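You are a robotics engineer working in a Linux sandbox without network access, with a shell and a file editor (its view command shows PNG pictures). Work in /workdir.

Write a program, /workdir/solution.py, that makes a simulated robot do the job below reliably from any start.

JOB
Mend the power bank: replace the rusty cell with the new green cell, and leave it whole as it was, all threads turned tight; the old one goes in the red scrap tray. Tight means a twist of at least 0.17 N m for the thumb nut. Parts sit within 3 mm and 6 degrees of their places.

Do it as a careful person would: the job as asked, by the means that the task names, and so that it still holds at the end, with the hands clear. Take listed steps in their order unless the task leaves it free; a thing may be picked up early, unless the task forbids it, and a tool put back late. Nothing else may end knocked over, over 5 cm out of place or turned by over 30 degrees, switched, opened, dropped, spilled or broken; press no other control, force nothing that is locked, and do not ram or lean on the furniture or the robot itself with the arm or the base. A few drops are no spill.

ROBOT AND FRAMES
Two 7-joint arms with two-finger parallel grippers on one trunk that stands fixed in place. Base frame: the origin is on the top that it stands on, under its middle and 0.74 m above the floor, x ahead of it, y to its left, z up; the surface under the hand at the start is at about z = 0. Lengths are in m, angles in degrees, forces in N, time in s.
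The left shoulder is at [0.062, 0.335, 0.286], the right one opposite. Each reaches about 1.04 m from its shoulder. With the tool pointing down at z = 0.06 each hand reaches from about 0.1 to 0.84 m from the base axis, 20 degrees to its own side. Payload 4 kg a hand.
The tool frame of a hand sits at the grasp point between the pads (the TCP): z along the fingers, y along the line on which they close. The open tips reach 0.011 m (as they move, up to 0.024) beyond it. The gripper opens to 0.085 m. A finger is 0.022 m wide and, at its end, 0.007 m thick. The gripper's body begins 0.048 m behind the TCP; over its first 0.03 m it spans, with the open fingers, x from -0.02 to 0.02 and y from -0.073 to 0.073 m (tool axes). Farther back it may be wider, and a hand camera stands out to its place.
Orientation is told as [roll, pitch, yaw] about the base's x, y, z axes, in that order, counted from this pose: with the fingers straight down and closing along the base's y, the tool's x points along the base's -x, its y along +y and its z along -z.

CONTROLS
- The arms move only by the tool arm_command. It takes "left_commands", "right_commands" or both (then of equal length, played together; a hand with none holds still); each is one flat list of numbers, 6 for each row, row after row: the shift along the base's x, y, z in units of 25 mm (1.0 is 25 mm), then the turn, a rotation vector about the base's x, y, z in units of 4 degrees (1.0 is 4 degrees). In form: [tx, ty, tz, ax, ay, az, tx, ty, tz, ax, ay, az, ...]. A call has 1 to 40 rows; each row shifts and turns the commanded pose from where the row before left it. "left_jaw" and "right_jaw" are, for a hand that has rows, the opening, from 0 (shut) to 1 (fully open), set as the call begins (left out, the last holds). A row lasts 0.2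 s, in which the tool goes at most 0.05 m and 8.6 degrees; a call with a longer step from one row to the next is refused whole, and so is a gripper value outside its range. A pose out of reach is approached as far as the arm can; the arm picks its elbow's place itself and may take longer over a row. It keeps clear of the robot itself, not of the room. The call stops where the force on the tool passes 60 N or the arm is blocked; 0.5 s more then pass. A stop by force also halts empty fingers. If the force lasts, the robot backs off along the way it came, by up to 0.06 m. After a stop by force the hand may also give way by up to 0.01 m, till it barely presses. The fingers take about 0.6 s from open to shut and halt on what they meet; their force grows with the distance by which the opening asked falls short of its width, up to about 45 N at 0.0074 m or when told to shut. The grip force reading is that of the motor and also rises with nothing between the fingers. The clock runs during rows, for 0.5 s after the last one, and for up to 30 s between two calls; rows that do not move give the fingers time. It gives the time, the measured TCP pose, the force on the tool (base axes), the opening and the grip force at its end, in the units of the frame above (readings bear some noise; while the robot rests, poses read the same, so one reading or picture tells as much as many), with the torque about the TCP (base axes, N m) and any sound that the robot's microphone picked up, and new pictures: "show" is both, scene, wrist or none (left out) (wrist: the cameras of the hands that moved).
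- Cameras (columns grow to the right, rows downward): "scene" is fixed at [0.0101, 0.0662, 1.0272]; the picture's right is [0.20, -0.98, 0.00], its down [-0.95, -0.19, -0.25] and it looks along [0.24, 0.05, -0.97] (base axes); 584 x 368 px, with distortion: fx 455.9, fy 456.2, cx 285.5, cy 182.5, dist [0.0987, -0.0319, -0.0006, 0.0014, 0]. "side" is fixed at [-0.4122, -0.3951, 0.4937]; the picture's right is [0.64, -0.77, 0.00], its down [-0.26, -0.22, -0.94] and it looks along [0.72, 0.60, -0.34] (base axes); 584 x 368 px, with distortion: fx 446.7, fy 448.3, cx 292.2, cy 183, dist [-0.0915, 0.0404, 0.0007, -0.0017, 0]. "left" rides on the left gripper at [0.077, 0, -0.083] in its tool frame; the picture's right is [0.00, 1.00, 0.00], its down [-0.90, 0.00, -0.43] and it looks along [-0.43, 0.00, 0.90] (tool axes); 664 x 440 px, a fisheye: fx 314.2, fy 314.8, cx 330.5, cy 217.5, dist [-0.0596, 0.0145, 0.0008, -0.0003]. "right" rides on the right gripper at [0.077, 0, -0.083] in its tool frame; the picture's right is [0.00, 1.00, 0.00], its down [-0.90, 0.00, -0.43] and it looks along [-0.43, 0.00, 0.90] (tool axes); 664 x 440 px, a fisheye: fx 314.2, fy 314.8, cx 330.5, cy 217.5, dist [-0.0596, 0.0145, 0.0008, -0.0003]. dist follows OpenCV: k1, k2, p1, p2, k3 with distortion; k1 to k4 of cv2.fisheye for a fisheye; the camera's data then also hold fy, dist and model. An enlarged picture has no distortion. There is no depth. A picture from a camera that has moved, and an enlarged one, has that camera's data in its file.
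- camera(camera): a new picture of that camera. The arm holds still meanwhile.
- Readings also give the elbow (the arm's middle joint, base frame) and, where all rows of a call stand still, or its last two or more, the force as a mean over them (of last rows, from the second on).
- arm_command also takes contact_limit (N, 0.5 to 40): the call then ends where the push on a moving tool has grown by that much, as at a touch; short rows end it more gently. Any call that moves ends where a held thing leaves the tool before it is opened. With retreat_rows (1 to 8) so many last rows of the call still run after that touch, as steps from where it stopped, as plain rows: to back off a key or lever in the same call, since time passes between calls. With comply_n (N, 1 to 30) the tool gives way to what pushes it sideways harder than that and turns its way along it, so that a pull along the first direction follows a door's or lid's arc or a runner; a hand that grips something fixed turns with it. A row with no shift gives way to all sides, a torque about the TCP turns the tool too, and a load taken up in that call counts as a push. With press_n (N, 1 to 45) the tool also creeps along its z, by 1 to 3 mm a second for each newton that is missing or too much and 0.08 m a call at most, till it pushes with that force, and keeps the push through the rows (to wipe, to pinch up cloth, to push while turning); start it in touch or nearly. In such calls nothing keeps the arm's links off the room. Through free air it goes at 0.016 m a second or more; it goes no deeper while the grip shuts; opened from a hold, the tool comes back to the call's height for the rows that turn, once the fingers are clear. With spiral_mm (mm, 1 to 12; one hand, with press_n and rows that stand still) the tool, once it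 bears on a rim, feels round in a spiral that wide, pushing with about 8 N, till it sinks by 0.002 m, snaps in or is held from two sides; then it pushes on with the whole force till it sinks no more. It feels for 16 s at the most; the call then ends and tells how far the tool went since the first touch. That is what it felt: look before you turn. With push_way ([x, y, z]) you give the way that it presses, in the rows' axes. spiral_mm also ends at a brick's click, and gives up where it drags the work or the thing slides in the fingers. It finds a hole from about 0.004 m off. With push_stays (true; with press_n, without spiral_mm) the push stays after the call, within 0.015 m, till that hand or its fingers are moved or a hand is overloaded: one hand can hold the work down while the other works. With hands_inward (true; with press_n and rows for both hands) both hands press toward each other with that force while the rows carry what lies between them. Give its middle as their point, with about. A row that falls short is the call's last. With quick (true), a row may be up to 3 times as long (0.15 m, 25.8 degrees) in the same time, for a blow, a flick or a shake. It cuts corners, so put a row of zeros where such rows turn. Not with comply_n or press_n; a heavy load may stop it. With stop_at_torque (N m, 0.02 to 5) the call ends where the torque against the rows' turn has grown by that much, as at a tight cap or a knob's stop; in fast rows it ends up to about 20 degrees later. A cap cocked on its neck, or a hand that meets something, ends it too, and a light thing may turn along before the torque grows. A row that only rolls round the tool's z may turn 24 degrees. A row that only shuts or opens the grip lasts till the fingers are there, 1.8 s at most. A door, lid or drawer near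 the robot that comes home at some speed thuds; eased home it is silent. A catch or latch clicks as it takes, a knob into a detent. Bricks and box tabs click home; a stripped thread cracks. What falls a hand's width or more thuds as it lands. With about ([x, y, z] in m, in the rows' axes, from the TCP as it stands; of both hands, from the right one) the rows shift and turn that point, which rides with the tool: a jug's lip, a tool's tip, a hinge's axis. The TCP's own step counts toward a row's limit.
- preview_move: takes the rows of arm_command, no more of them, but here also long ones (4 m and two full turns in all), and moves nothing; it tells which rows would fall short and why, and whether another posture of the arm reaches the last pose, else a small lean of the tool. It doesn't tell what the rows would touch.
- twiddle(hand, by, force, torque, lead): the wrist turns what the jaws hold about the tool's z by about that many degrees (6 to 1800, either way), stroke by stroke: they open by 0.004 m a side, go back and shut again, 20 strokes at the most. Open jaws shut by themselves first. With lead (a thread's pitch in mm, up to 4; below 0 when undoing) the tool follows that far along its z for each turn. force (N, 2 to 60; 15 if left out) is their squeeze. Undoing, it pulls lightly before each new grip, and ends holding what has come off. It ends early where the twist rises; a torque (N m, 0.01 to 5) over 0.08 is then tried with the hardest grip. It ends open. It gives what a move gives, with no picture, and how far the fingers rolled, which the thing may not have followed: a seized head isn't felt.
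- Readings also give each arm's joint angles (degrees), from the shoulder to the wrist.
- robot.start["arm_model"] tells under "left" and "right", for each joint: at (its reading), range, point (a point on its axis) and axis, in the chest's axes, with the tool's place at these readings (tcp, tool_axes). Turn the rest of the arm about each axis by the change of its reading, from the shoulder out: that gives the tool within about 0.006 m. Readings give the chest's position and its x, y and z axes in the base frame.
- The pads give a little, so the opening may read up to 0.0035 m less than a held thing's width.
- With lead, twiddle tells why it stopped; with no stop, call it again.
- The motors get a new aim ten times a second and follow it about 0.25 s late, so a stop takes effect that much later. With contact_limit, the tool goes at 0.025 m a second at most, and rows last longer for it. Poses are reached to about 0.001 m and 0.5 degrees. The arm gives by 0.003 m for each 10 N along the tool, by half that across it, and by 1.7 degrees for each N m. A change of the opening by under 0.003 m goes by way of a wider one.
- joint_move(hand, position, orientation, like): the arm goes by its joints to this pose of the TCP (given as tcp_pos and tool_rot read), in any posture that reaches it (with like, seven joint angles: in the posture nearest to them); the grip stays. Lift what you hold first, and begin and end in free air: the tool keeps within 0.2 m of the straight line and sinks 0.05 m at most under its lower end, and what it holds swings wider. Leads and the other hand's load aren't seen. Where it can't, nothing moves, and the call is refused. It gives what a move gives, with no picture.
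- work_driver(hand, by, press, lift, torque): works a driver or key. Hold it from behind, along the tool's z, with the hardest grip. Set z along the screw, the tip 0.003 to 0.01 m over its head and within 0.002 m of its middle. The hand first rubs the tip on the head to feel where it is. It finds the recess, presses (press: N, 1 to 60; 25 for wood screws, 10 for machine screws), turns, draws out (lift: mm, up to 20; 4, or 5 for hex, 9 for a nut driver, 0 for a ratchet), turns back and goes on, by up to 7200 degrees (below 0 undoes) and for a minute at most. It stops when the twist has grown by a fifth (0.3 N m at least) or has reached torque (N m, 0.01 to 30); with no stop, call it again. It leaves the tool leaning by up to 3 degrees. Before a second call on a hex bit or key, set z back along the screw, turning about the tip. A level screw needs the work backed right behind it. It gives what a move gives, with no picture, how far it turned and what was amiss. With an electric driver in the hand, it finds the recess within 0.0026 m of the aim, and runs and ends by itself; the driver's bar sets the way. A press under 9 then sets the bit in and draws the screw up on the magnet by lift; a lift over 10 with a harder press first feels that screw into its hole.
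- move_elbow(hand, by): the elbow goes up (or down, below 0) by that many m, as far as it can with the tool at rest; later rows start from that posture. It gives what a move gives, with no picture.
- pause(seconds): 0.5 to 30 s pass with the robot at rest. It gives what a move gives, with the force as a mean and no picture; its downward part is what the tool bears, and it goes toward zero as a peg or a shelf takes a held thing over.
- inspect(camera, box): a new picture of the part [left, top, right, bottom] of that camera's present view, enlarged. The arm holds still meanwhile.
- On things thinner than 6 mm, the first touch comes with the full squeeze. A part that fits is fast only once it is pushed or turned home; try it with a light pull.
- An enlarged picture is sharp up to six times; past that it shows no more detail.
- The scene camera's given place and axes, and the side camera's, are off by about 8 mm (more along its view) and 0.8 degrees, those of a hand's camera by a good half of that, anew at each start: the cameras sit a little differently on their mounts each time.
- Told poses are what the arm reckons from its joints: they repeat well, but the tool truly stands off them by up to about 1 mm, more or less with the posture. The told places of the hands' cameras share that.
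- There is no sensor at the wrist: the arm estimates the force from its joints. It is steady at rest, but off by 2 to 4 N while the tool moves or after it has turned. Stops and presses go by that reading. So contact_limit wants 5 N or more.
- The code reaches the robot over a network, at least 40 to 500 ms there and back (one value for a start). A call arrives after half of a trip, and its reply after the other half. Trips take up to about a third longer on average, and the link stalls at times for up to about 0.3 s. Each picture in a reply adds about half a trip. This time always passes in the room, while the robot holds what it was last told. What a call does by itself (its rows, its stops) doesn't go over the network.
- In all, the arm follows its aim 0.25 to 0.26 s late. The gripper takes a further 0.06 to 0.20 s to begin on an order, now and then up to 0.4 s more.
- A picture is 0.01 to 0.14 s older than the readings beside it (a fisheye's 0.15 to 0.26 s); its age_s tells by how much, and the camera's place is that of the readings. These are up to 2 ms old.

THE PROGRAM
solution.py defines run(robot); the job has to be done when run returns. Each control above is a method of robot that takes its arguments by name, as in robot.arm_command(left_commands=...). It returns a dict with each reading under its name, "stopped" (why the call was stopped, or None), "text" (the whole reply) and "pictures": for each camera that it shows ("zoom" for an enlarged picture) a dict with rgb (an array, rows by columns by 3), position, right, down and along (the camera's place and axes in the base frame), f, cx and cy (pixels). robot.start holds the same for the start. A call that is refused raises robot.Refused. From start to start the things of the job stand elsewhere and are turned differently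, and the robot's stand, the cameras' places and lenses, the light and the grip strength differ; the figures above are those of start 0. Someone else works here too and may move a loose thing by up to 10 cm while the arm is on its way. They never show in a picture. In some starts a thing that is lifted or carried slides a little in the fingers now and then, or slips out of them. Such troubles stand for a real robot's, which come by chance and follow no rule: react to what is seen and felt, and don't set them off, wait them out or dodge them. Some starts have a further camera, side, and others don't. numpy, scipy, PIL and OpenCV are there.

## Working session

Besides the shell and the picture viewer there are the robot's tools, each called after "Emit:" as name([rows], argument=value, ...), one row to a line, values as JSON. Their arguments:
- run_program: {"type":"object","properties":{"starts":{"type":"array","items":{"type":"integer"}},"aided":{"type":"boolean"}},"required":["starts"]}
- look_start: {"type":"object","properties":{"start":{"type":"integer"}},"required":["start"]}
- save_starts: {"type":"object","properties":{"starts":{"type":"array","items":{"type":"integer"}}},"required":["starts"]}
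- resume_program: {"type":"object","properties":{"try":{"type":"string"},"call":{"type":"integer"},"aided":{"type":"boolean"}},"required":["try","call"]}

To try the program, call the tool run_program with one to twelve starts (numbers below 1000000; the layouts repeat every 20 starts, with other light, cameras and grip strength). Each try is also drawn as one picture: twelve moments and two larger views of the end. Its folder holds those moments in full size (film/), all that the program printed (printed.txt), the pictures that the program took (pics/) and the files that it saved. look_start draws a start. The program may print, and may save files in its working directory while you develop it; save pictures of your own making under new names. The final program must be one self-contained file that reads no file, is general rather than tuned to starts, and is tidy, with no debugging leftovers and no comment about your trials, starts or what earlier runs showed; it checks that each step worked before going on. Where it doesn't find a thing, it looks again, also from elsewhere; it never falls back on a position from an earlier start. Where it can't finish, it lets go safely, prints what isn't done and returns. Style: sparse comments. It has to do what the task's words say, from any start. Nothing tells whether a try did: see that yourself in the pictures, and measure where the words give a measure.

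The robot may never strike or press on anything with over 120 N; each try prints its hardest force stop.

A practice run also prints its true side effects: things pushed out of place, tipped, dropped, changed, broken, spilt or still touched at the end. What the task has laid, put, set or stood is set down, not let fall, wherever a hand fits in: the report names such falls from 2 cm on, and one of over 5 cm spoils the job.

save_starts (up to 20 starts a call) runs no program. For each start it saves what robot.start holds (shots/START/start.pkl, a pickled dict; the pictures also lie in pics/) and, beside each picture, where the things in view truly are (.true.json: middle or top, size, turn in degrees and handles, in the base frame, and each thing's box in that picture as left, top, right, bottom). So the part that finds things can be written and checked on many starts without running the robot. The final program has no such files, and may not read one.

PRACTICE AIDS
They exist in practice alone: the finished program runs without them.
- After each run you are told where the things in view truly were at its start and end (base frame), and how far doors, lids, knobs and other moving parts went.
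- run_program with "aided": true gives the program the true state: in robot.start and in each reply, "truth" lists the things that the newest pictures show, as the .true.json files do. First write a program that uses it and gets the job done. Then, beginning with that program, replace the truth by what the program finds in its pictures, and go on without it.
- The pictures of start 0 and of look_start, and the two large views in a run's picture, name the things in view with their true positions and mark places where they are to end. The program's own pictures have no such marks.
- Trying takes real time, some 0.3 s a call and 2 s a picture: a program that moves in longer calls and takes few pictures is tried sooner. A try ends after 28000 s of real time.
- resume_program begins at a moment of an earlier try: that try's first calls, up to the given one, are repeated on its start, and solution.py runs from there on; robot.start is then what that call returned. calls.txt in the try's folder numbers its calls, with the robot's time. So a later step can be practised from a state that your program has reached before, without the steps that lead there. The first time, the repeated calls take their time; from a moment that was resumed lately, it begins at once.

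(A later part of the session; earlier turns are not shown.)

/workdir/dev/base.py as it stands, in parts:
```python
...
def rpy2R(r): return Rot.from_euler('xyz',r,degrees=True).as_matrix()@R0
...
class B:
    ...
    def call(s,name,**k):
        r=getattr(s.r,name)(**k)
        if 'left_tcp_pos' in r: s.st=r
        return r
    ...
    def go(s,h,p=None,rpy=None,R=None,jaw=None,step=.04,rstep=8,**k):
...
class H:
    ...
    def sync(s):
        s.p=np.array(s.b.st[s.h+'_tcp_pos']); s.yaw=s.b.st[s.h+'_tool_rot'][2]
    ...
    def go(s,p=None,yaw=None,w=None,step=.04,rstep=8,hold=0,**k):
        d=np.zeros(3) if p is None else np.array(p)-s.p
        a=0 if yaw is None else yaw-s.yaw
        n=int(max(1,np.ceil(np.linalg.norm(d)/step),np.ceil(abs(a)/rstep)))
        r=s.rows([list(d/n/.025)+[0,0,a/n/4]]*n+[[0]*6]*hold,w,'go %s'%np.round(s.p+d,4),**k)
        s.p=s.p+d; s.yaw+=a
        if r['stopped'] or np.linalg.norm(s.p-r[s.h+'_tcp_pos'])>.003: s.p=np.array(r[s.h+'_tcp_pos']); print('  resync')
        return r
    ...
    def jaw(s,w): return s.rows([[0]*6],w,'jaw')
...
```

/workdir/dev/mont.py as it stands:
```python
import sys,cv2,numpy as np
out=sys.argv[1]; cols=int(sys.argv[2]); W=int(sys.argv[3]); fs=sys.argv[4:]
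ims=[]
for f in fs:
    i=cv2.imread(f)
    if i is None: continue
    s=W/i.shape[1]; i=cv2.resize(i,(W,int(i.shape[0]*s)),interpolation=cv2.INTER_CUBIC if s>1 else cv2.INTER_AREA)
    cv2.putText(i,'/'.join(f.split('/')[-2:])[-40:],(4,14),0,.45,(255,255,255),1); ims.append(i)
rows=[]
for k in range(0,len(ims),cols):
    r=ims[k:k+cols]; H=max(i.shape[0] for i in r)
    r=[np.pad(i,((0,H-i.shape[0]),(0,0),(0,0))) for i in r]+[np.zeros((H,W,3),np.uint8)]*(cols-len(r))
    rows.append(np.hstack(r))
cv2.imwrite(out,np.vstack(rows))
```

```bash
cd /workdir; d=$(ls -d runs/* | tail -1); echo $d; cat $d/printed.txt | cut -c1-200 | grep -v resync; tail -n 1 $d/calls.txt
```

```text
runs/009_start3
first aim [ 0.2279 -0.0085  0.1272] [0.2276, -0.0078, 0.1272] 149.8 F [-1.3, 2.6, -1.6] M 0.25 0.0248 19.7  
open aim [ 0.2279 -0.0085  0.1272] [0.2279, -0.0088, 0.1276] 149.8 F [-1.7, 0.0, -1.0] M 0.23 0.0333 0.1  
back aim [ 0.2279 -0.0085  0.1272] [0.2272, -0.0098, 0.1271] 29.8 F [-2.4, 0.9, 1.3] M -0.05 0.0333 0.2  
shut aim [ 0.2279 -0.0085  0.1272] [0.2271, -0.009, 0.1271] 29.9 F [-3.3, 3.2, -0.5] M 0.03 0.0245 12.8  
turn aim [ 0.2279 -0.0085  0.1267] [0.2279, -0.0091, 0.1275] 149.9 F [2.8, 2.2, 0.2] M 0.17 0.0245 13.3  
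[([0.227, -0.009, 0.109], -91.0, 0)]
open aim [ 0.2279 -0.0085  0.1267] [0.2271, -0.0096, 0.1273] 149.9 F [-0.9, -0.8, -0.3] M 0.16 0.0326 0.0  
back aim [ 0.2279 -0.0085  0.1267] [0.2278, -0.0095, 0.1273] 30.0 F [-0.1, 0.2, -0.5] M 0.05 0.0326 0.1  
shut aim [ 0.2279 -0.0085  0.1267] [0.2275, -0.0087, 0.1273] 30.0 F [-0.6, 4.4, -1.0] M 0.25 0.0245 13.0  
turn aim [ 0.2279 -0.0085  0.1262] [0.2277, -0.0082, 0.1273] 150.3 F [-2.1, 0.7, 0.8] M -0.01 0.0245 12.7  
[([0.227, -0.009, 0.109], 29.0, 0)]
open aim [ 0.2279 -0.0085  0.1262] [0.2275, -0.0099, 0.127] 149.8 F [-0.3, -2.1, -1.6] M 0.11 0.0326 0.0  
back aim [ 0.2279 -0.0085  0.1262] [0.2281, -0.009, 0.1277] 30.0 F [-1.9, 1.1, 1.3] M 0.02 0.0326 0.0  
shut aim [ 0.2279 -0.0085  0.1262] [0.2276, -0.0088, 0.1275] 29.9 F [-3.4, 4.1, -0.9] M -0.11 0.0248 13.9  
turn aim [ 0.2279 -0.0085  0.1256] [0.2278, -0.0084, 0.1269] 150.0 F [0.1, 2.6, 1.1] M -0.02 0.0248 13.3  
[([0.227, -0.009, 0.108], 150.0, 0)]
open aim [ 0.2279 -0.0085  0.1256] [0.2276, -0.0098, 0.1269] 150.0 F [-2.3, -0.4, 1.8] M -0.04 0.0333 0.0  
back aim [ 0.2279 -0.0085  0.1256] [0.2286, -0.0093, 0.1279] 30.2 F [-1.4, -0.5, 0.4] M 0.01 0.0333 0.1  
shut aim [ 0.2279 -0.0085  0.1256] [0.2274, -0.009, 0.1281] 30.2 F [-4.4, 1.1, 1.7] M -0.01 0.0245 12.5  
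turn aim [ 0.2279 -0.0085  0.1251] [0.2281, -0.0085, 0.1278] 149.9 F [1.2, 1.4, 2.8] M 0.18 0.0245 13.2  
[([0.227, -0.009, 0.107], -90.0, 0)]
open aim [ 0.2279 -0.0085  0.1251] [0.2271, -0.0094, 0.1272] 149.9 F [-1.9, 0.0, -0.4] M 0.12 0.0326 0.0  
back aim [ 0.2279 -0.0085  0.1251] [0.2279, -0.0097, 0.1278] 30.2 F [-0.9, 0.8, -1.1] M 0.23 0.0326 0.1  
shut aim [ 0.2279 -0.0085  0.1251] [0.2274, -0.0088, 0.1277] 30.3 F [-2.9, 3.6, 0.1] M 0.32 0.0245 12.7  
turn aim [ 0.2279 -0.0085  0.1246] [0.2278, -0.0084, 0.1275] 150.3 F [-2.0, 2.9, 1.3] M 0.11 0.0245 12.9  
[([0.227, -0.009, 0.107], 31.0, 0)]
open aim [ 0.2279 -0.0085  0.1246] [0.2276, -0.0097, 0.1273] 149.8 F [-0.3, 0.5, 1.7] M 0.0 0.0326 0.1  
back aim [ 0.2279 -0.0085  0.1246] [0.2281, -0.0092, 0.1274] 30.0 F [-1.4, -0.3, -1.0] M 0.08 0.0326 0.0  
shut aim [ 0.2279 -0.0085  0.1246] [0.2276, -0.0087, 0.1278] 29.9 F [-0.6, 3.9, 1.4] M 0.05 0.0248 13.1  
turn aim [ 0.2279 -0.0085  0.124 ] [0.2275, -0.0084, 0.1268] 150.2 F [0.4, 4.2, -0.7] M 0.0 0.0248 15.6  
[([0.227, -0.009, 0.107], 153.0, 0)]
open aim [ 0.2279 -0.0085  0.124 ] [0.2272, -0.0099, 0.1272] 150.2 F [-0.7, -2.4, 0.6] M -0.04 0.0333 0.0  
back aim [ 0.2282 -0.0088  0.1277] [0.2282, -0.0088, 0.1277] 30.2 F [-0.6, -0.7, -1.1] M -0.05 0.0333 0.0  
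shut aim [ 0.2282 -0.0088  0.1277] [0.2268, -0.0091, 0.1273] 30.2 F [-2.1, 3.4, 0.7] M 0.01 0.0245 13.5  
turn aim [ 0.2282 -0.0088  0.1272] [0.2277, -0.0089, 0.1273] 150.0 F [-0.3, 0.4, -1.1] M 0.07 0.0245 13.2  
[([0.227, -0.009, 0.106], -87.0, 0)]
open aim [ 0.2282 -0.0088  0.1272] [0.2269, -0.0093, 0.1273] 150.0 F [-1.7, -0.9, 0.2] M 0.09 0.0326 0.0  
back aim [ 0.2282 -0.0088  0.1272] [0.2281, -0.009, 0.1273] 30.1 F [-1.3, -0.7, -0.7] M 0.09 0.0326 0.0  
shut aim [ 0.2282 -0.0088  0.1272] [0.2274, -0.0087, 0.1274] 30.1 F [-1.3, 4.0, -0.3] M 0.06 0.0248 13.0  
turn aim [ 0.2282 -0.0088  0.1266] [0.2276, -0.0082, 0.1269] 150.4 F [-1.3, 1.9, 0.4] M -0.04 0.0248 13.3  
[([0.227, -0.009, 0.105], 33.0, 0)]
open aim [ 0.2282 -0.0088  0.1266] [0.2274, -0.0098, 0.1268] 150.0 F [-2.3, -0.2, -0.4] M -0.06 0.0326 0.0  
back aim [ 0.2282 -0.0088  0.1266] [0.2285, -0.0092, 0.1277] 29.9 F [-2.2, 2.2, -1.3] M 0.05 0.0326 0.1  
shut aim [ 0.2282 -0.0088  0.1266] [0.2277, -0.0086, 0.1278] 29.8 F [-2.1, 3.0, 3.3] M 0.18 0.0248 13.2  
turn aim [ 0.2269 -0.0074  0.1288] [0.2269, -0.0074, 0.1288] 150.1 F [-3.4, 4.2, -0.8] M 0.12 0.0245 14.1  
[([0.231, -0.01, 0.106], -106.0, 2)]
hard aim [ 0.2269 -0.0074  0.1288] [0.2277, -0.0092, 0.1281] 30.1 F [-1.7, 2.1, 1.6] M 0.06 0.0248 34.2  
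[0.047 0.047]
step aim [ 0.2269 -0.0074  0.1288] [0.2266, -0.0092, 0.1279] 20.5 F [-0.9, 1.8, 1.7] M 0.21 0.0248 34.0  
     [0.113 0.036] [([0.229, -0.009, 0.105], -107.0, 0)]
step aim [ 0.2269 -0.0074  0.1288] [0.2262, -0.0088, 0.1277] 10.8 F [-3.8, 2.1, 2.2] M 0.28 0.0248 33.8  
     [0.275 0.032] [([0.229, -0.009, 0.105], -108.0, 0)]
step aim [ 0.2269 -0.0074  0.1288] [0.2263, -0.0085, 0.1277] 0.8 F [-4.0, 3.9, 1.9] M 0.53 0.0248 33.9  
     [0.28  0.091] [([0.23, -0.009, 0.105], -114.0, 1)]
step aim [ 0.2269 -0.0074  0.1288] [0.2267, -0.0081, 0.1277] -9.3 F [-3.7, 5.4, 0.8] M 0.51 0.0248 33.6  
     [0.308 0.026] [([0.229, -0.009, 0.105], -116.0, 0)]
step aim [ 0.2269 -0.0074  0.1288] [0.2272, -0.0076, 0.1274] -19.0 F [-0.5, 5.9, 0.9] M 0.4 0.0245 33.5  
     [0.077 0.097] [([0.229, -0.009, 0.105], -119.0, 0)]
step aim [ 0.2269 -0.0074  0.1288] [0.2276, -0.0077, 0.1274] -29.3 F [-0.7, 4.0, 1.2] M 0.37 0.0248 34.1  
     [0.172 0.056] [([0.229, -0.009, 0.105], -120.0, 0)]
step aim [ 0.2269 -0.0074  0.1288] [0.2284, -0.008, 0.1274] -39.7 F [0.1, 4.6, 0.5] M 0.23 0.0245 33.9  
     [0.165 0.017] [([0.228, -0.009, 0.105], -120.0, 0)]
step aim [ 0.2269 -0.0074  0.1288] [0.2285, -0.0081, 0.1274] -49.3 F [0.1, 4.9, 0.8] M 0.43 0.0248 34.1  
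     [0.163 0.078] [([0.228, -0.009, 0.105], -121.0, 0)]
step aim [ 0.2269 -0.0074  0.1288] [0.2282, -0.0083, 0.1274] -59.6 F [-0.9, 3.9, 0.1] M 0.6 0.0248 33.4  
     [0.287 0.067] [([0.228, -0.009, 0.105], -122.0, 0)]
step aim [ 0.2269 -0.0074  0.1288] [0.2285, -0.0089, 0.1272] -69.4 F [2.2, 1.2, 1.6] M 0.53 0.0248 33.8  
     [0.243 0.096] [([0.227, -0.009, 0.105], -122.0, 0)]
step aim [ 0.2269 -0.0074  0.1288] [0.2283, -0.0093, 0.1271] -79.6 F [0.6, 0.7, -1.3] M 0.26 0.0248 33.6  
     [0.038 0.05 ] [([0.227, -0.009, 0.105], -123.0, 0)]
step aim [ 0.2282 -0.0101  0.127 ] [0.2282, -0.0101, 0.127] -89.6 F [0.0, -0.8, 1.5] M 0.31 0.0245 34.1  
     [0.118 0.056] [([0.227, -0.009, 0.105], -123.0, 0)]
step aim [ 0.2282 -0.0101  0.127 ] [0.2278, -0.0096, 0.127] -99.5 F [1.5, -0.1, 1.0] M 0.36 0.0248 33.7  
     [0.178 0.064] [([0.227, -0.009, 0.105], -124.0, 0)]
step aim [ 0.2282 -0.0101  0.127 ] [0.2277, -0.0096, 0.1271] -109.5 F [1.0, 0.6, 1.1] M 0.36 0.0245 33.6  
     [0.078 0.089] [([0.228, -0.009, 0.105], -124.0, 0)]
step aim [ 0.2282 -0.0101  0.127 ] [0.2274, -0.0099, 0.127] -119.3 F [-0.2, 0.5, 0.3] M 0.25 0.0248 33.8  
     [0.127 0.067] [([0.228, -0.009, 0.105], -125.0, 0)]
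step aim [ 0.2282 -0.0101  0.127 ] [0.2272, -0.0096, 0.1269] -129.6 F [-0.1, 0.1, 0.5] M 0.35 0.0248 32.8  
     [0.242 0.088] [([0.228, -0.009, 0.105], -125.0, 0)]
step aim [ 0.2282 -0.0101  0.127 ] [0.2272, -0.0092, 0.1269] -139.4 F [-1.5, -0.6, 1.2] M 0.22 0.0245 33.2  
     [0.24  0.057] [([0.228, -0.009, 0.105], -125.0, 0)]
step aim [ 0.2282 -0.0101  0.127 ] [0.2261, -0.0094, 0.127] -149.3 F [-3.4, 0.6, -0.4] M 0.28 0.0248 34.6  
     [0.188 0.036] [([0.228, -0.009, 0.105], -126.0, 0)]
step aim [ 0.2282 -0.0101  0.127 ] [0.2266, -0.0091, 0.1267] -159.3 F [-3.0, -1.7, -0.5] M 0.43 0.0245 34.1  
     [0.283 0.016] [([0.228, -0.009, 0.105], -126.0, 0)]
step aim [ 0.2282 -0.0101  0.127 ] [0.2267, -0.0088, 0.1271] -169.5 F [-3.7, 3.6, -1.6] M 0.27 0.0248 33.9  
     [0.103 0.039] [([0.23, -0.009, 0.105], -127.0, 1)]
step aim [ 0.2282 -0.0101  0.127 ] [0.2277, -0.0084, 0.1272] -179.8 F [-2.5, 3.2, -0.1] M 0.38 0.0248 34.2  
     [0.233 0.023] [([0.23, -0.009, 0.105], -127.0, 1)]
step aim [ 0.2282 -0.0101  0.127 ] [0.2279, -0.008, 0.1272] 170.4 F [-3.5, 2.6, 0.1] M 0.37 0.0248 33.3  
     [0.235 0.024] [([0.23, -0.009, 0.105], -127.0, 1)]
step aim [ 0.2282 -0.0101  0.127 ] [0.2277, -0.0076, 0.1271] 160.8 F [-3.7, 3.4, -0.2] M 0.48 0.0248 34.1  
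     [0.343 0.073] [([0.229, -0.009, 0.105], -128.0, 0)]
557 724.1 s camera
```

```bash
cd /workdir; cat dev/base.py > solution.py; cat >> solution.py <<'EOF'
def run(robot):
    b=B(robot); h=H(b,'right'); h.yaw=-210; h.quiet=True
    def nut():
        q=robot.camera(camera='scene')
        return [(t['centre'],t['yaw'],t['tilt']) for t in q['truth'] if 'nut' in t['name'] and t['centre'][2]>.05]
    def mz(n=10):
        v=[b.call('pause',seconds=.5)['right_moment'][2] for i in range(n)]; return np.round(v,2).tolist(),round(np.mean(v),3)
    def st(tag): r=b.st; print(tag,r['right_tcp_pos'],r['right_tool_rot'][2],'F',r['right_contact_force'],'M',r['right_moment'][2],r['right_grip_width'],r['right_finger_force'],r['stopped'] or '',r.get('heard',''))
    h.jaw(.033); h.go(yaw=-30,rstep=20); h.go([.228,-.0087,.1235]); print(nut())
    for tq in (.06,.12,.17,.22,.3,.4,.6):
        r=b.call('twiddle',hand='right',by=400,lead=.8,torque=tq,force=15)
        print(tq,r['time'],r['text'].split('chest axes')[1].split('\n')[1:],nut()); st('   ')
    h.sync()
    for k in range(2):
        h.jaw(0); print('shut',mz())
        h.go(yaw=h.yaw-6,rstep=3); st('loaded'); print(mz()); h.jaw(.033); st('open'); print(mz(),nut())
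EOF
```

```text
(no output)
```

Emit:
resume_program(try="009_start3", call=359, aided=true)

```text
start 3: the program ran to its end; ended at 766 s after 86 calls; force stops 0; side effects: none; picture: runs/010_start3/film.png
truly, at the start (base frame, m): green cell middle [0.353, 0.054, 0.033], turned -60.0 degrees; yellow hood middle [0.228, 0.06, 0.075], turned -90.0 degrees; thumb nut middle [0.228, 0.128, 0.105], turned -90.0 degrees; thumb nut middle [0.228, -0.008, 0.105], turned -90.0 degrees; scrap top [0.318, -0.19, 0.004], turned -90.0 degrees; leaflet middle [0.587, 0.03, 0.133], turned -93.0 degrees; ring binder middle [0.588, -0.49, 0.159], turned -90.0 degrees; red scrap tray middle [0.318, -0.19, 0.012], turned -90.0 degrees; power bank middle [0.212, 0.06, 0.056], turned -90.0 degrees; magnifying glass middle [0.618, 0.48, 0.009], turned -65.0 degrees
truly, at the end (base frame, m): yellow hood middle [0.228, 0.059, 0.075], turned -90.0 degrees; thumb nut middle [0.26, -0.121, 0.007], turned -102.0 degrees; thumb nut middle [0.228, -0.009, 0.105], turned -128.0 degrees; rusty cell middle [0.32, -0.19, 0.037], turned -90.0 degrees; scrap top [0.32, -0.193, 0.004], turned -90.0 degrees; power bank middle [0.212, 0.06, 0.056], turned -90.0 degrees; red scrap tray middle [0.32, -0.193, 0.012], turned -90.0 degrees; leaflet middle [0.587, 0.03, 0.133], turned -93.0 degrees; magnifying glass middle [0.618, 0.48, 0.009], turned -65.0 degrees
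'stopped: the twist at the wrist rose to the torque asked for'] [([0.228, -0.009, 0.105], -90.0, 0)]
    [0.2284, -0.0082, 0.1243] -92.3 F [-0.4, -0.7, 0.4] M 0.26 0.0381 0.0 the twist at the wrist rose to the torque asked for 
0.17 574.5 ['stops so far: 1, the hardest at 60 N', 'fingers rolled: 2.0', 'strokes: 2', 'stopped: the twist at the wrist rose to the torque asked for'] [([0.228, -0.008, 0.105], -101.0, 0)]
    [0.2282, -0.008, 0.1244] -102.0 F [-1.2, -0.8, 0.1] M -0.04 0.0381 0.1 the twist at the wrist rose to the torque asked for 
0.22 586.3 ['stops so far: 1, the hardest at 60 N', 'fingers rolled: 2.0', 'strokes: 2', 'stopped: the twist at the wrist rose to the torque asked for'] [([0.228, -0.008, 0.105], -106.0, 0)]
    [0.2277, -0.0088, 0.1243] -106.8 F [-1.2, 1.0, 0.5] M -0.11 0.0381 0.1 the twist at the wrist rose to the torque asked for 
0.3 600.8 ['stops so far: 1, the hardest at 60 N', 'fingers rolled: 27.0', 'strokes: 2', 'stopped: the twist at the wrist rose to the torque asked for'] [([0.228, -0.008, 0.105], -112.0, 0)]
    [0.2286, -0.0088, 0.1243] -83.8 F [-0.4, -0.7, -1.6] M 0.05 0.0371 0.1 the twist at the wrist rose to the torque asked for 
0.4 628.6 ['stops so far: 1, the hardest at 60 N', 'fingers rolled: 400.0', 'strokes: 3'] [([0.227, -0.008, 0.105], -124.0, 0)]
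    [0.2281, -0.007, 0.1243] 56.7 F [-1.3, -1.8, -0.6] M -0.02 0.0367 0.1  
0.6 693.4 ['stops so far: 1, the hardest at 60 N', 'fingers rolled: 400.0', 'strokes: 6'] [([0.227, -0.009, 0.105], -128.0, 0)]
    [0.2283, -0.0077, 0.1241] -162.7 F [-1.5, -0.3, -1.0] M 0.2 0.0377 0.1  
shut ([0.14, 0.03, 0.23, -0.06, 0.06, 0.2, -0.07, 0.28, 0.24, -0.02], np.float64(0.103))
loaded [0.2283, -0.0078, 0.124] -168.0 F [-1.5, -0.5, 0.5] M 0.45 0.0248 34.4  
([0.2, 0.22, -0.05, 0.32, 0.23, 0.17, 0.04, 0.24, -0.01, 0.09], np.float64(0.145))
open [0.2283, -0.0077, 0.1249] -169.0 F [-1.4, 0.4, 0.5] M 0.14 0.0326 0.0  
([0.13, 0.15, 0.12, 0.14, 0.12, 0.09, 0.02, 0.02, 0.02, 0.01], np.float64(0.082)) [([0.228, -0.009, 0.105], -128.0, 0)]
shut ([-0.21, 0.14, -0.01, -0.02, -0.01, -0.01, 0.1, 0.17, 0.03, -0.05], np.float64(0.013))
loaded [0.2284, -0.0078, 0.1247] -174.3 F [-1.0, -0.9, 0.0] M 0.46 0.0248 34.1  
([0.19, 0.16, 0.22, 0.17, -0.08, 0.01, -0.08, 0.14, 0.14, -0.11], np.float64(0.076))
open [0.2284, -0.0078, 0.1245] -174.8 F [-3.4, -0.1, -1.8] M 0.08 0.0326 0.0  
([0.07, 0.07, 0.07, 0.09, 0.05, 0.07, 0.04, 0.08, 0.11, 0.07], np.float64(0.072)) [([0.228, -0.009, 0.105], -128.0, 0)]
```

```bash
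cd /workdir; d=$(ls -d runs/* | tail -1); echo $d; cat $d/printed.txt | cut -c1-420 | grep -v resync; tail -n 1 $d/calls.txt
```

```text
runs/010_start3
[([0.227, -0.009, 0.105], 33.0, 0)]
0.06 550.8 ['stops so far: 1, the hardest at 60 N', 'fingers rolled: 107.0', 'strokes: 3', 'stopped: the twist at the wrist rose to the torque asked for'] [([0.228, -0.009, 0.105], -77.0, 0)]
    [0.2282, -0.0083, 0.1244] -80.2 F [-2.0, -1.8, 0.4] M -0.08 0.0367 0.0 the twist at the wrist rose to the torque asked for 
0.12 562.8 ['stops so far: 1, the hardest at 60 N', 'fingers rolled: 2.0', 'strokes: 2', 'stopped: the twist at the wrist rose to the torque asked for'] [([0.228, -0.009, 0.105], -90.0, 0)]
    [0.2284, -0.0082, 0.1243] -92.3 F [-0.4, -0.7, 0.4] M 0.26 0.0381 0.0 the twist at the wrist rose to the torque asked for 
0.17 574.5 ['stops so far: 1, the hardest at 60 N', 'fingers rolled: 2.0', 'strokes: 2', 'stopped: the twist at the wrist rose to the torque asked for'] [([0.228, -0.008, 0.105], -101.0, 0)]
    [0.2282, -0.008, 0.1244] -102.0 F [-1.2, -0.8, 0.1] M -0.04 0.0381 0.1 the twist at the wrist rose to the torque asked for 
0.22 586.3 ['stops so far: 1, the hardest at 60 N', 'fingers rolled: 2.0', 'strokes: 2', 'stopped: the twist at the wrist rose to the torque asked for'] [([0.228, -0.008, 0.105], -106.0, 0)]
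    [0.2277, -0.0088, 0.1243] -106.8 F [-1.2, 1.0, 0.5] M -0.11 0.0381 0.1 the twist at the wrist rose to the torque asked for 
0.3 600.8 ['stops so far: 1, the hardest at 60 N', 'fingers rolled: 27.0', 'strokes: 2', 'stopped: the twist at the wrist rose to the torque asked for'] [([0.228, -0.008, 0.105], -112.0, 0)]
    [0.2286, -0.0088, 0.1243] -83.8 F [-0.4, -0.7, -1.6] M 0.05 0.0371 0.1 the twist at the wrist rose to the torque asked for 
0.4 628.6 ['stops so far: 1, the hardest at 60 N', 'fingers rolled: 400.0', 'strokes: 3'] [([0.227, -0.008, 0.105], -124.0, 0)]
    [0.2281, -0.007, 0.1243] 56.7 F [-1.3, -1.8, -0.6] M -0.02 0.0367 0.1  
0.6 693.4 ['stops so far: 1, the hardest at 60 N', 'fingers rolled: 400.0', 'strokes: 6'] [([0.227, -0.009, 0.105], -128.0, 0)]
    [0.2283, -0.0077, 0.1241] -162.7 F [-1.5, -0.3, -1.0] M 0.2 0.0377 0.1  
shut ([0.14, 0.03, 0.23, -0.06, 0.06, 0.2, -0.07, 0.28, 0.24, -0.02], np.float64(0.103))
loaded [0.2283, -0.0078, 0.124] -168.0 F [-1.5, -0.5, 0.5] M 0.45 0.0248 34.4  
([0.2, 0.22, -0.05, 0.32, 0.23, 0.17, 0.04, 0.24, -0.01, 0.09], np.float64(0.145))
open [0.2283, -0.0077, 0.1249] -169.0 F [-1.4, 0.4, 0.5] M 0.14 0.0326 0.0  
([0.13, 0.15, 0.12, 0.14, 0.12, 0.09, 0.02, 0.02, 0.02, 0.01], np.float64(0.082)) [([0.228, -0.009, 0.105], -128.0, 0)]
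shut ([-0.21, 0.14, -0.01, -0.02, -0.01, -0.01, 0.1, 0.17, 0.03, -0.05], np.float64(0.013))
loaded [0.2284, -0.0078, 0.1247] -174.3 F [-1.0, -0.9, 0.0] M 0.46 0.0248 34.1  
([0.19, 0.16, 0.22, 0.17, -0.08, 0.01, -0.08, 0.14, 0.14, -0.11], np.float64(0.076))
open [0.2284, -0.0078, 0.1245] -174.8 F [-3.4, -0.1, -1.8] M 0.08 0.0326 0.0  
([0.07, 0.07, 0.07, 0.09, 0.05, 0.07, 0.04, 0.08, 0.11, 0.07], np.float64(0.072)) [([0.228, -0.009, 0.105], -128.0, 0)]
445 766.4 s camera
```

Emit:
save_starts(starts=[20,21,22,23,24,25,26,27,28,29,30,31,32,33,34,35,36,37,38,39])

```text
shots/20: start.pkl, pics/000_scene.true.json, pics/000_right.true.json, pics/000_left.true.json, pics/000_side.true.json
shots/21: start.pkl, pics/000_scene.true.json, pics/000_right.true.json, pics/000_left.true.json, pics/000_side.true.json
shots/22: start.pkl, pics/000_scene.true.json, pics/000_right.true.json, pics/000_left.true.json, pics/000_side.true.json
shots/23: start.pkl, pics/000_scene.true.json, pics/000_right.true.json, pics/000_left.true.json, pics/000_side.true.json
shots/24: start.pkl, pics/000_scene.true.json, pics/000_right.true.json, pics/000_left.true.json, pics/000_side.true.json
shots/25: start.pkl, pics/000_scene.true.json, pics/000_right.true.json, pics/000_left.true.json, pics/000_side.true.json
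shots/26: start.pkl, pics/000_scene.true.json, pics/000_right.true.json, pics/000_left.true.json, pics/000_side.true.json
shots/27: start.pkl, pics/000_scene.true.json, pics/000_right.true.json, pics/000_left.true.json, pics/000_side.true.json
shots/28: start.pkl, pics/000_scene.true.json, pics/000_right.true.json, pics/000_left.true.json, pics/000_side.true.json
shots/29: start.pkl, pics/000_scene.true.json, pics/000_right.true.json, pics/000_left.true.json, pics/000_side.true.json
shots/30: start.pkl, pics/000_scene.true.json, pics/000_right.true.json, pics/000_left.true.json, pics/000_side.true.json
shots/31: start.pkl, pics/000_scene.true.json, pics/000_right.true.json, pics/000_left.true.json, pics/000_side.true.json
start 32: the simulator could not run this start; take another
shots/33: start.pkl, pics/000_scene.true.json, pics/000_right.true.json, pics/000_left.true.json, pics/000_side.true.json
shots/34: start.pkl, pics/000_scene.true.json, pics/000_right.true.json, pics/000_left.true.json, pics/000_side.true.json
shots/35: start.pkl, pics/000_scene.true.json, pics/000_right.true.json, pics/000_left.true.json, pics/000_side.true.json
shots/36: start.pkl, pics/000_scene.true.json, pics/000_right.true.json, pics/000_left.true.json, pics/000_side.true.json
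shots/37: start.pkl, pics/000_scene.true.json, pics/000_right.true.json, pics/000_left.true.json, pics/000_side.true.json
shots/38: start.pkl, pics/000_scene.true.json, pics/000_right.true.json, pics/000_left.true.json, pics/000_side.true.json
shots/39: start.pkl, pics/000_scene.true.json, pics/000_right.true.json, pics/000_left.true.json, pics/000_side.true.json
```

```bash
cd /workdir; python3 dev/mont.py pics/a.png 5 400 $(for s in $(seq 0 29); do echo shots/$s/pics/000_right.png; done); python3 - <<'EOF'
import json,pickle,glob,numpy as np
for s in range(20,26):
    d=pickle.load(open(f'shots/{s}/start.pkl','rb'))
    th={}
    for f in glob.glob(f'shots/{s}/pics/*.true.json'):
        for t in json.load(open(f))['things']: th[t['name']]=t.get('centre')
    print(s,d['right_tcp_pos'],list(d['pictures']),[th.get(k) for k in('green cell','red scrap tray','yellow hood')],d['pictures']['right']['f'],d['pictures']['right']['rgb'].shape,d['pictures']['right']['model'],d['pictures']['scene']['position'])
for s in range(40):
    d=pickle.load(open(f'shots/{s}/start.pkl','rb')); c=d['pictures']['right']
    import sys; sys.path.insert(0,'dev'); from base import rpy2R
    R=rpy2R(d['right_tool_rot'])
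    print(s,c['rgb'].shape[:2],c['model'],c['f'],np.round(R.T@(c['position']-d['right_tcp_pos']),4),np.round(R.T@c['along'],2),len(d['pictures']),end=' | ' if s%2==0 else '\n')
EOF
```

```text
20 [0.3732, -0.0481, 0.3248] ['scene', 'right', 'left', 'side'] [[0.159, 0.293, 0.033], [0.368, 0.116, 0.012], [0.228, 0.06, 0.075]] 314.2 (440, 664, 3) fisheye [-0.1308  0.1949  0.9852]
21 [0.4195, -0.3455, 0.3287] ['scene', 'right', 'left', 'side'] [[0.381, 0.078, 0.033], [0.314, -0.195, 0.012], [0.228, -0.09, 0.075]] 314.2 (440, 664, 3) fisheye [ 0.2309 -0.1871  0.956 ]
22 [0.492, -0.2304, 0.2778] ['scene', 'right', 'left', 'side'] [[0.337, 0.097, 0.033], [0.318, -0.24, 0.012], [0.228, 0.01, 0.075]] 314.2 (440, 664, 3) fisheye [-0.0055 -0.039   0.9238]
23 [0.4433, -0.1212, 0.3014] ['scene', 'right', 'left', 'side'] [[0.353, 0.054, 0.033], [0.318, -0.19, 0.012], [0.228, 0.06, 0.075]] 314.2 (440, 664, 3) fisheye [0.0295 0.1527 0.953 ]
24 [0.4092, -0.4643, 0.3231] ['scene', 'right', 'left', 'side'] [[0.393, -0.01, 0.033], [0.318, -0.34, 0.012], [0.228, -0.09, 0.075]] 314.2 (440, 664, 3) fisheye [ 0.075  -0.1217  1.0056]
25 [0.3636, -0.0964, 0.3518] ['scene', 'right', 'left', 'side'] [[0.247, 0.187, 0.033], [0.318, -0.19, 0.012], [0.228, 0.06, 0.075]] 314.2 (440, 664, 3) fisheye [ 0.1963 -0.0892  0.9994]
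0 (440, 664) fisheye 314.2 [ 0.0773  0.0005 -0.083 ] [-0.43 -0.    0.9 ] 4 | 1 (440, 664) fisheye 314.2 [ 0.0772  0.0001 -0.0833] [-0.43 -0.    0.9 ] 4
2 (440, 664) fisheye 314.2 [ 0.0765  0.0003 -0.0832] [-0.43 -0.    0.9 ] 4 | 3 (440, 664) fisheye 314.2 [ 0.0774 -0.0003 -0.0831] [-0.43  0.    0.9 ] 4
4 (440, 664) fisheye 314.2 [ 0.0769 -0.0005 -0.0831] [-0.43  0.    0.9 ] 4 | 5 (440, 664) fisheye 314.2 [ 0.0767 -0.0004 -0.083 ] [-0.43 -0.    0.9 ] 4
6 (440, 664) fisheye 314.2 [ 0.0771 -0.0005 -0.0829] [-0.43  0.    0.9 ] 4 | 7 (440, 664) fisheye 314.2 [ 0.0769 -0.0006 -0.0829] [-0.43 -0.    0.9 ] 4
8 (440, 664) fisheye 314.2 [ 0.0761 -0.0001 -0.0831] [-0.43  0.    0.9 ] 4 | 9 (440, 664) fisheye 314.2 [ 0.077   0.0007 -0.0831] [-0.43 -0.    0.9 ] 4
10 (440, 664) fisheye 314.2 [ 0.0763  0.0005 -0.0831] [-0.43 -0.    0.9 ] 4 | 11 (440, 664) fisheye 314.2 [ 0.0761 -0.0003 -0.0831] [-0.43 -0.    0.9 ] 4
12 (440, 664) fisheye 314.2 [ 0.0768  0.0003 -0.0833] [-0.43  0.    0.9 ] 4 | 13 (440, 664) fisheye 314.2 [ 0.0777 -0.0001 -0.0832] [-0.43 -0.    0.9 ] 4
14 (440, 664) fisheye 314.2 [ 0.0769  0.0007 -0.0831] [-0.43  0.    0.9 ] 4 | 15 (440, 664) fisheye 314.2 [ 0.0764 -0.0003 -0.0833] [-0.43 -0.    0.9 ] 4
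16 (440, 664) fisheye 314.2 [ 0.0767 -0.0008 -0.0833] [-0.43  0.    0.9 ] 4 | 17 (440, 664) fisheye 314.2 [ 0.0763  0.0004 -0.0831] [-0.43 -0.    0.9 ] 4
18 (440, 664) fisheye 314.2 [ 0.0766  0.0008 -0.083 ] [-0.43 -0.    0.9 ] 4 | 19 (440, 664) fisheye 314.2 [ 0.0767 -0.0005 -0.0832] [-0.43  0.    0.9 ] 4
20 (440, 664) fisheye 314.2 [ 0.0774  0.0002 -0.0831] [-0.43  0.    0.9 ] 4 | 21 (440, 664) fisheye 314.2 [ 0.0775  0.0005 -0.0828] [-0.43  0.    0.9 ] 4
22 (440, 664) fisheye 314.2 [ 0.077   0.0007 -0.0835] [-0.43 -0.    0.9 ] 4 | 23 (440, 664) fisheye 314.2 [ 0.0762 -0.0005 -0.083 ] [-0.43  0.    0.9 ] 4
24 (440, 664) fisheye 314.2 [ 0.0765  0.0002 -0.0832] [-0.43 -0.    0.9 ] 4 | 25 (440, 664) fisheye 314.2 [ 0.0771 -0.0004 -0.0831] [-0.43 -0.    0.9 ] 4
26 (440, 664) fisheye 314.2 [ 0.0771 -0.0002 -0.0833] [-0.43 -0.    0.9 ] 4 | 27 (440, 664) fisheye 314.2 [ 0.0763  0.0003 -0.083 ] [-0.43 -0.    0.9 ] 4
28 (440, 664) fisheye 314.2 [ 0.0776 -0.0003 -0.0833] [-0.43  0.    0.9 ] 4 | 29 (440, 664) fisheye 314.2 [ 0.077  -0.0003 -0.0831] [-0.43 -0.    0.9 ] 4
30 (440, 664) fisheye 314.2 [ 0.0774  0.0002 -0.0831] [-0.43 -0.    0.9 ] 4 | 31 (440, 664) fisheye 314.2 [ 0.0769 -0.0007 -0.083 ] [-0.43  0.    0.9 ] 4Traceback (most recent call last):
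  File "<stdin>", line 9, in <module>
FileNotFoundError: [Errno 2] No such file or directory: 'shots/32/start.pkl'
```

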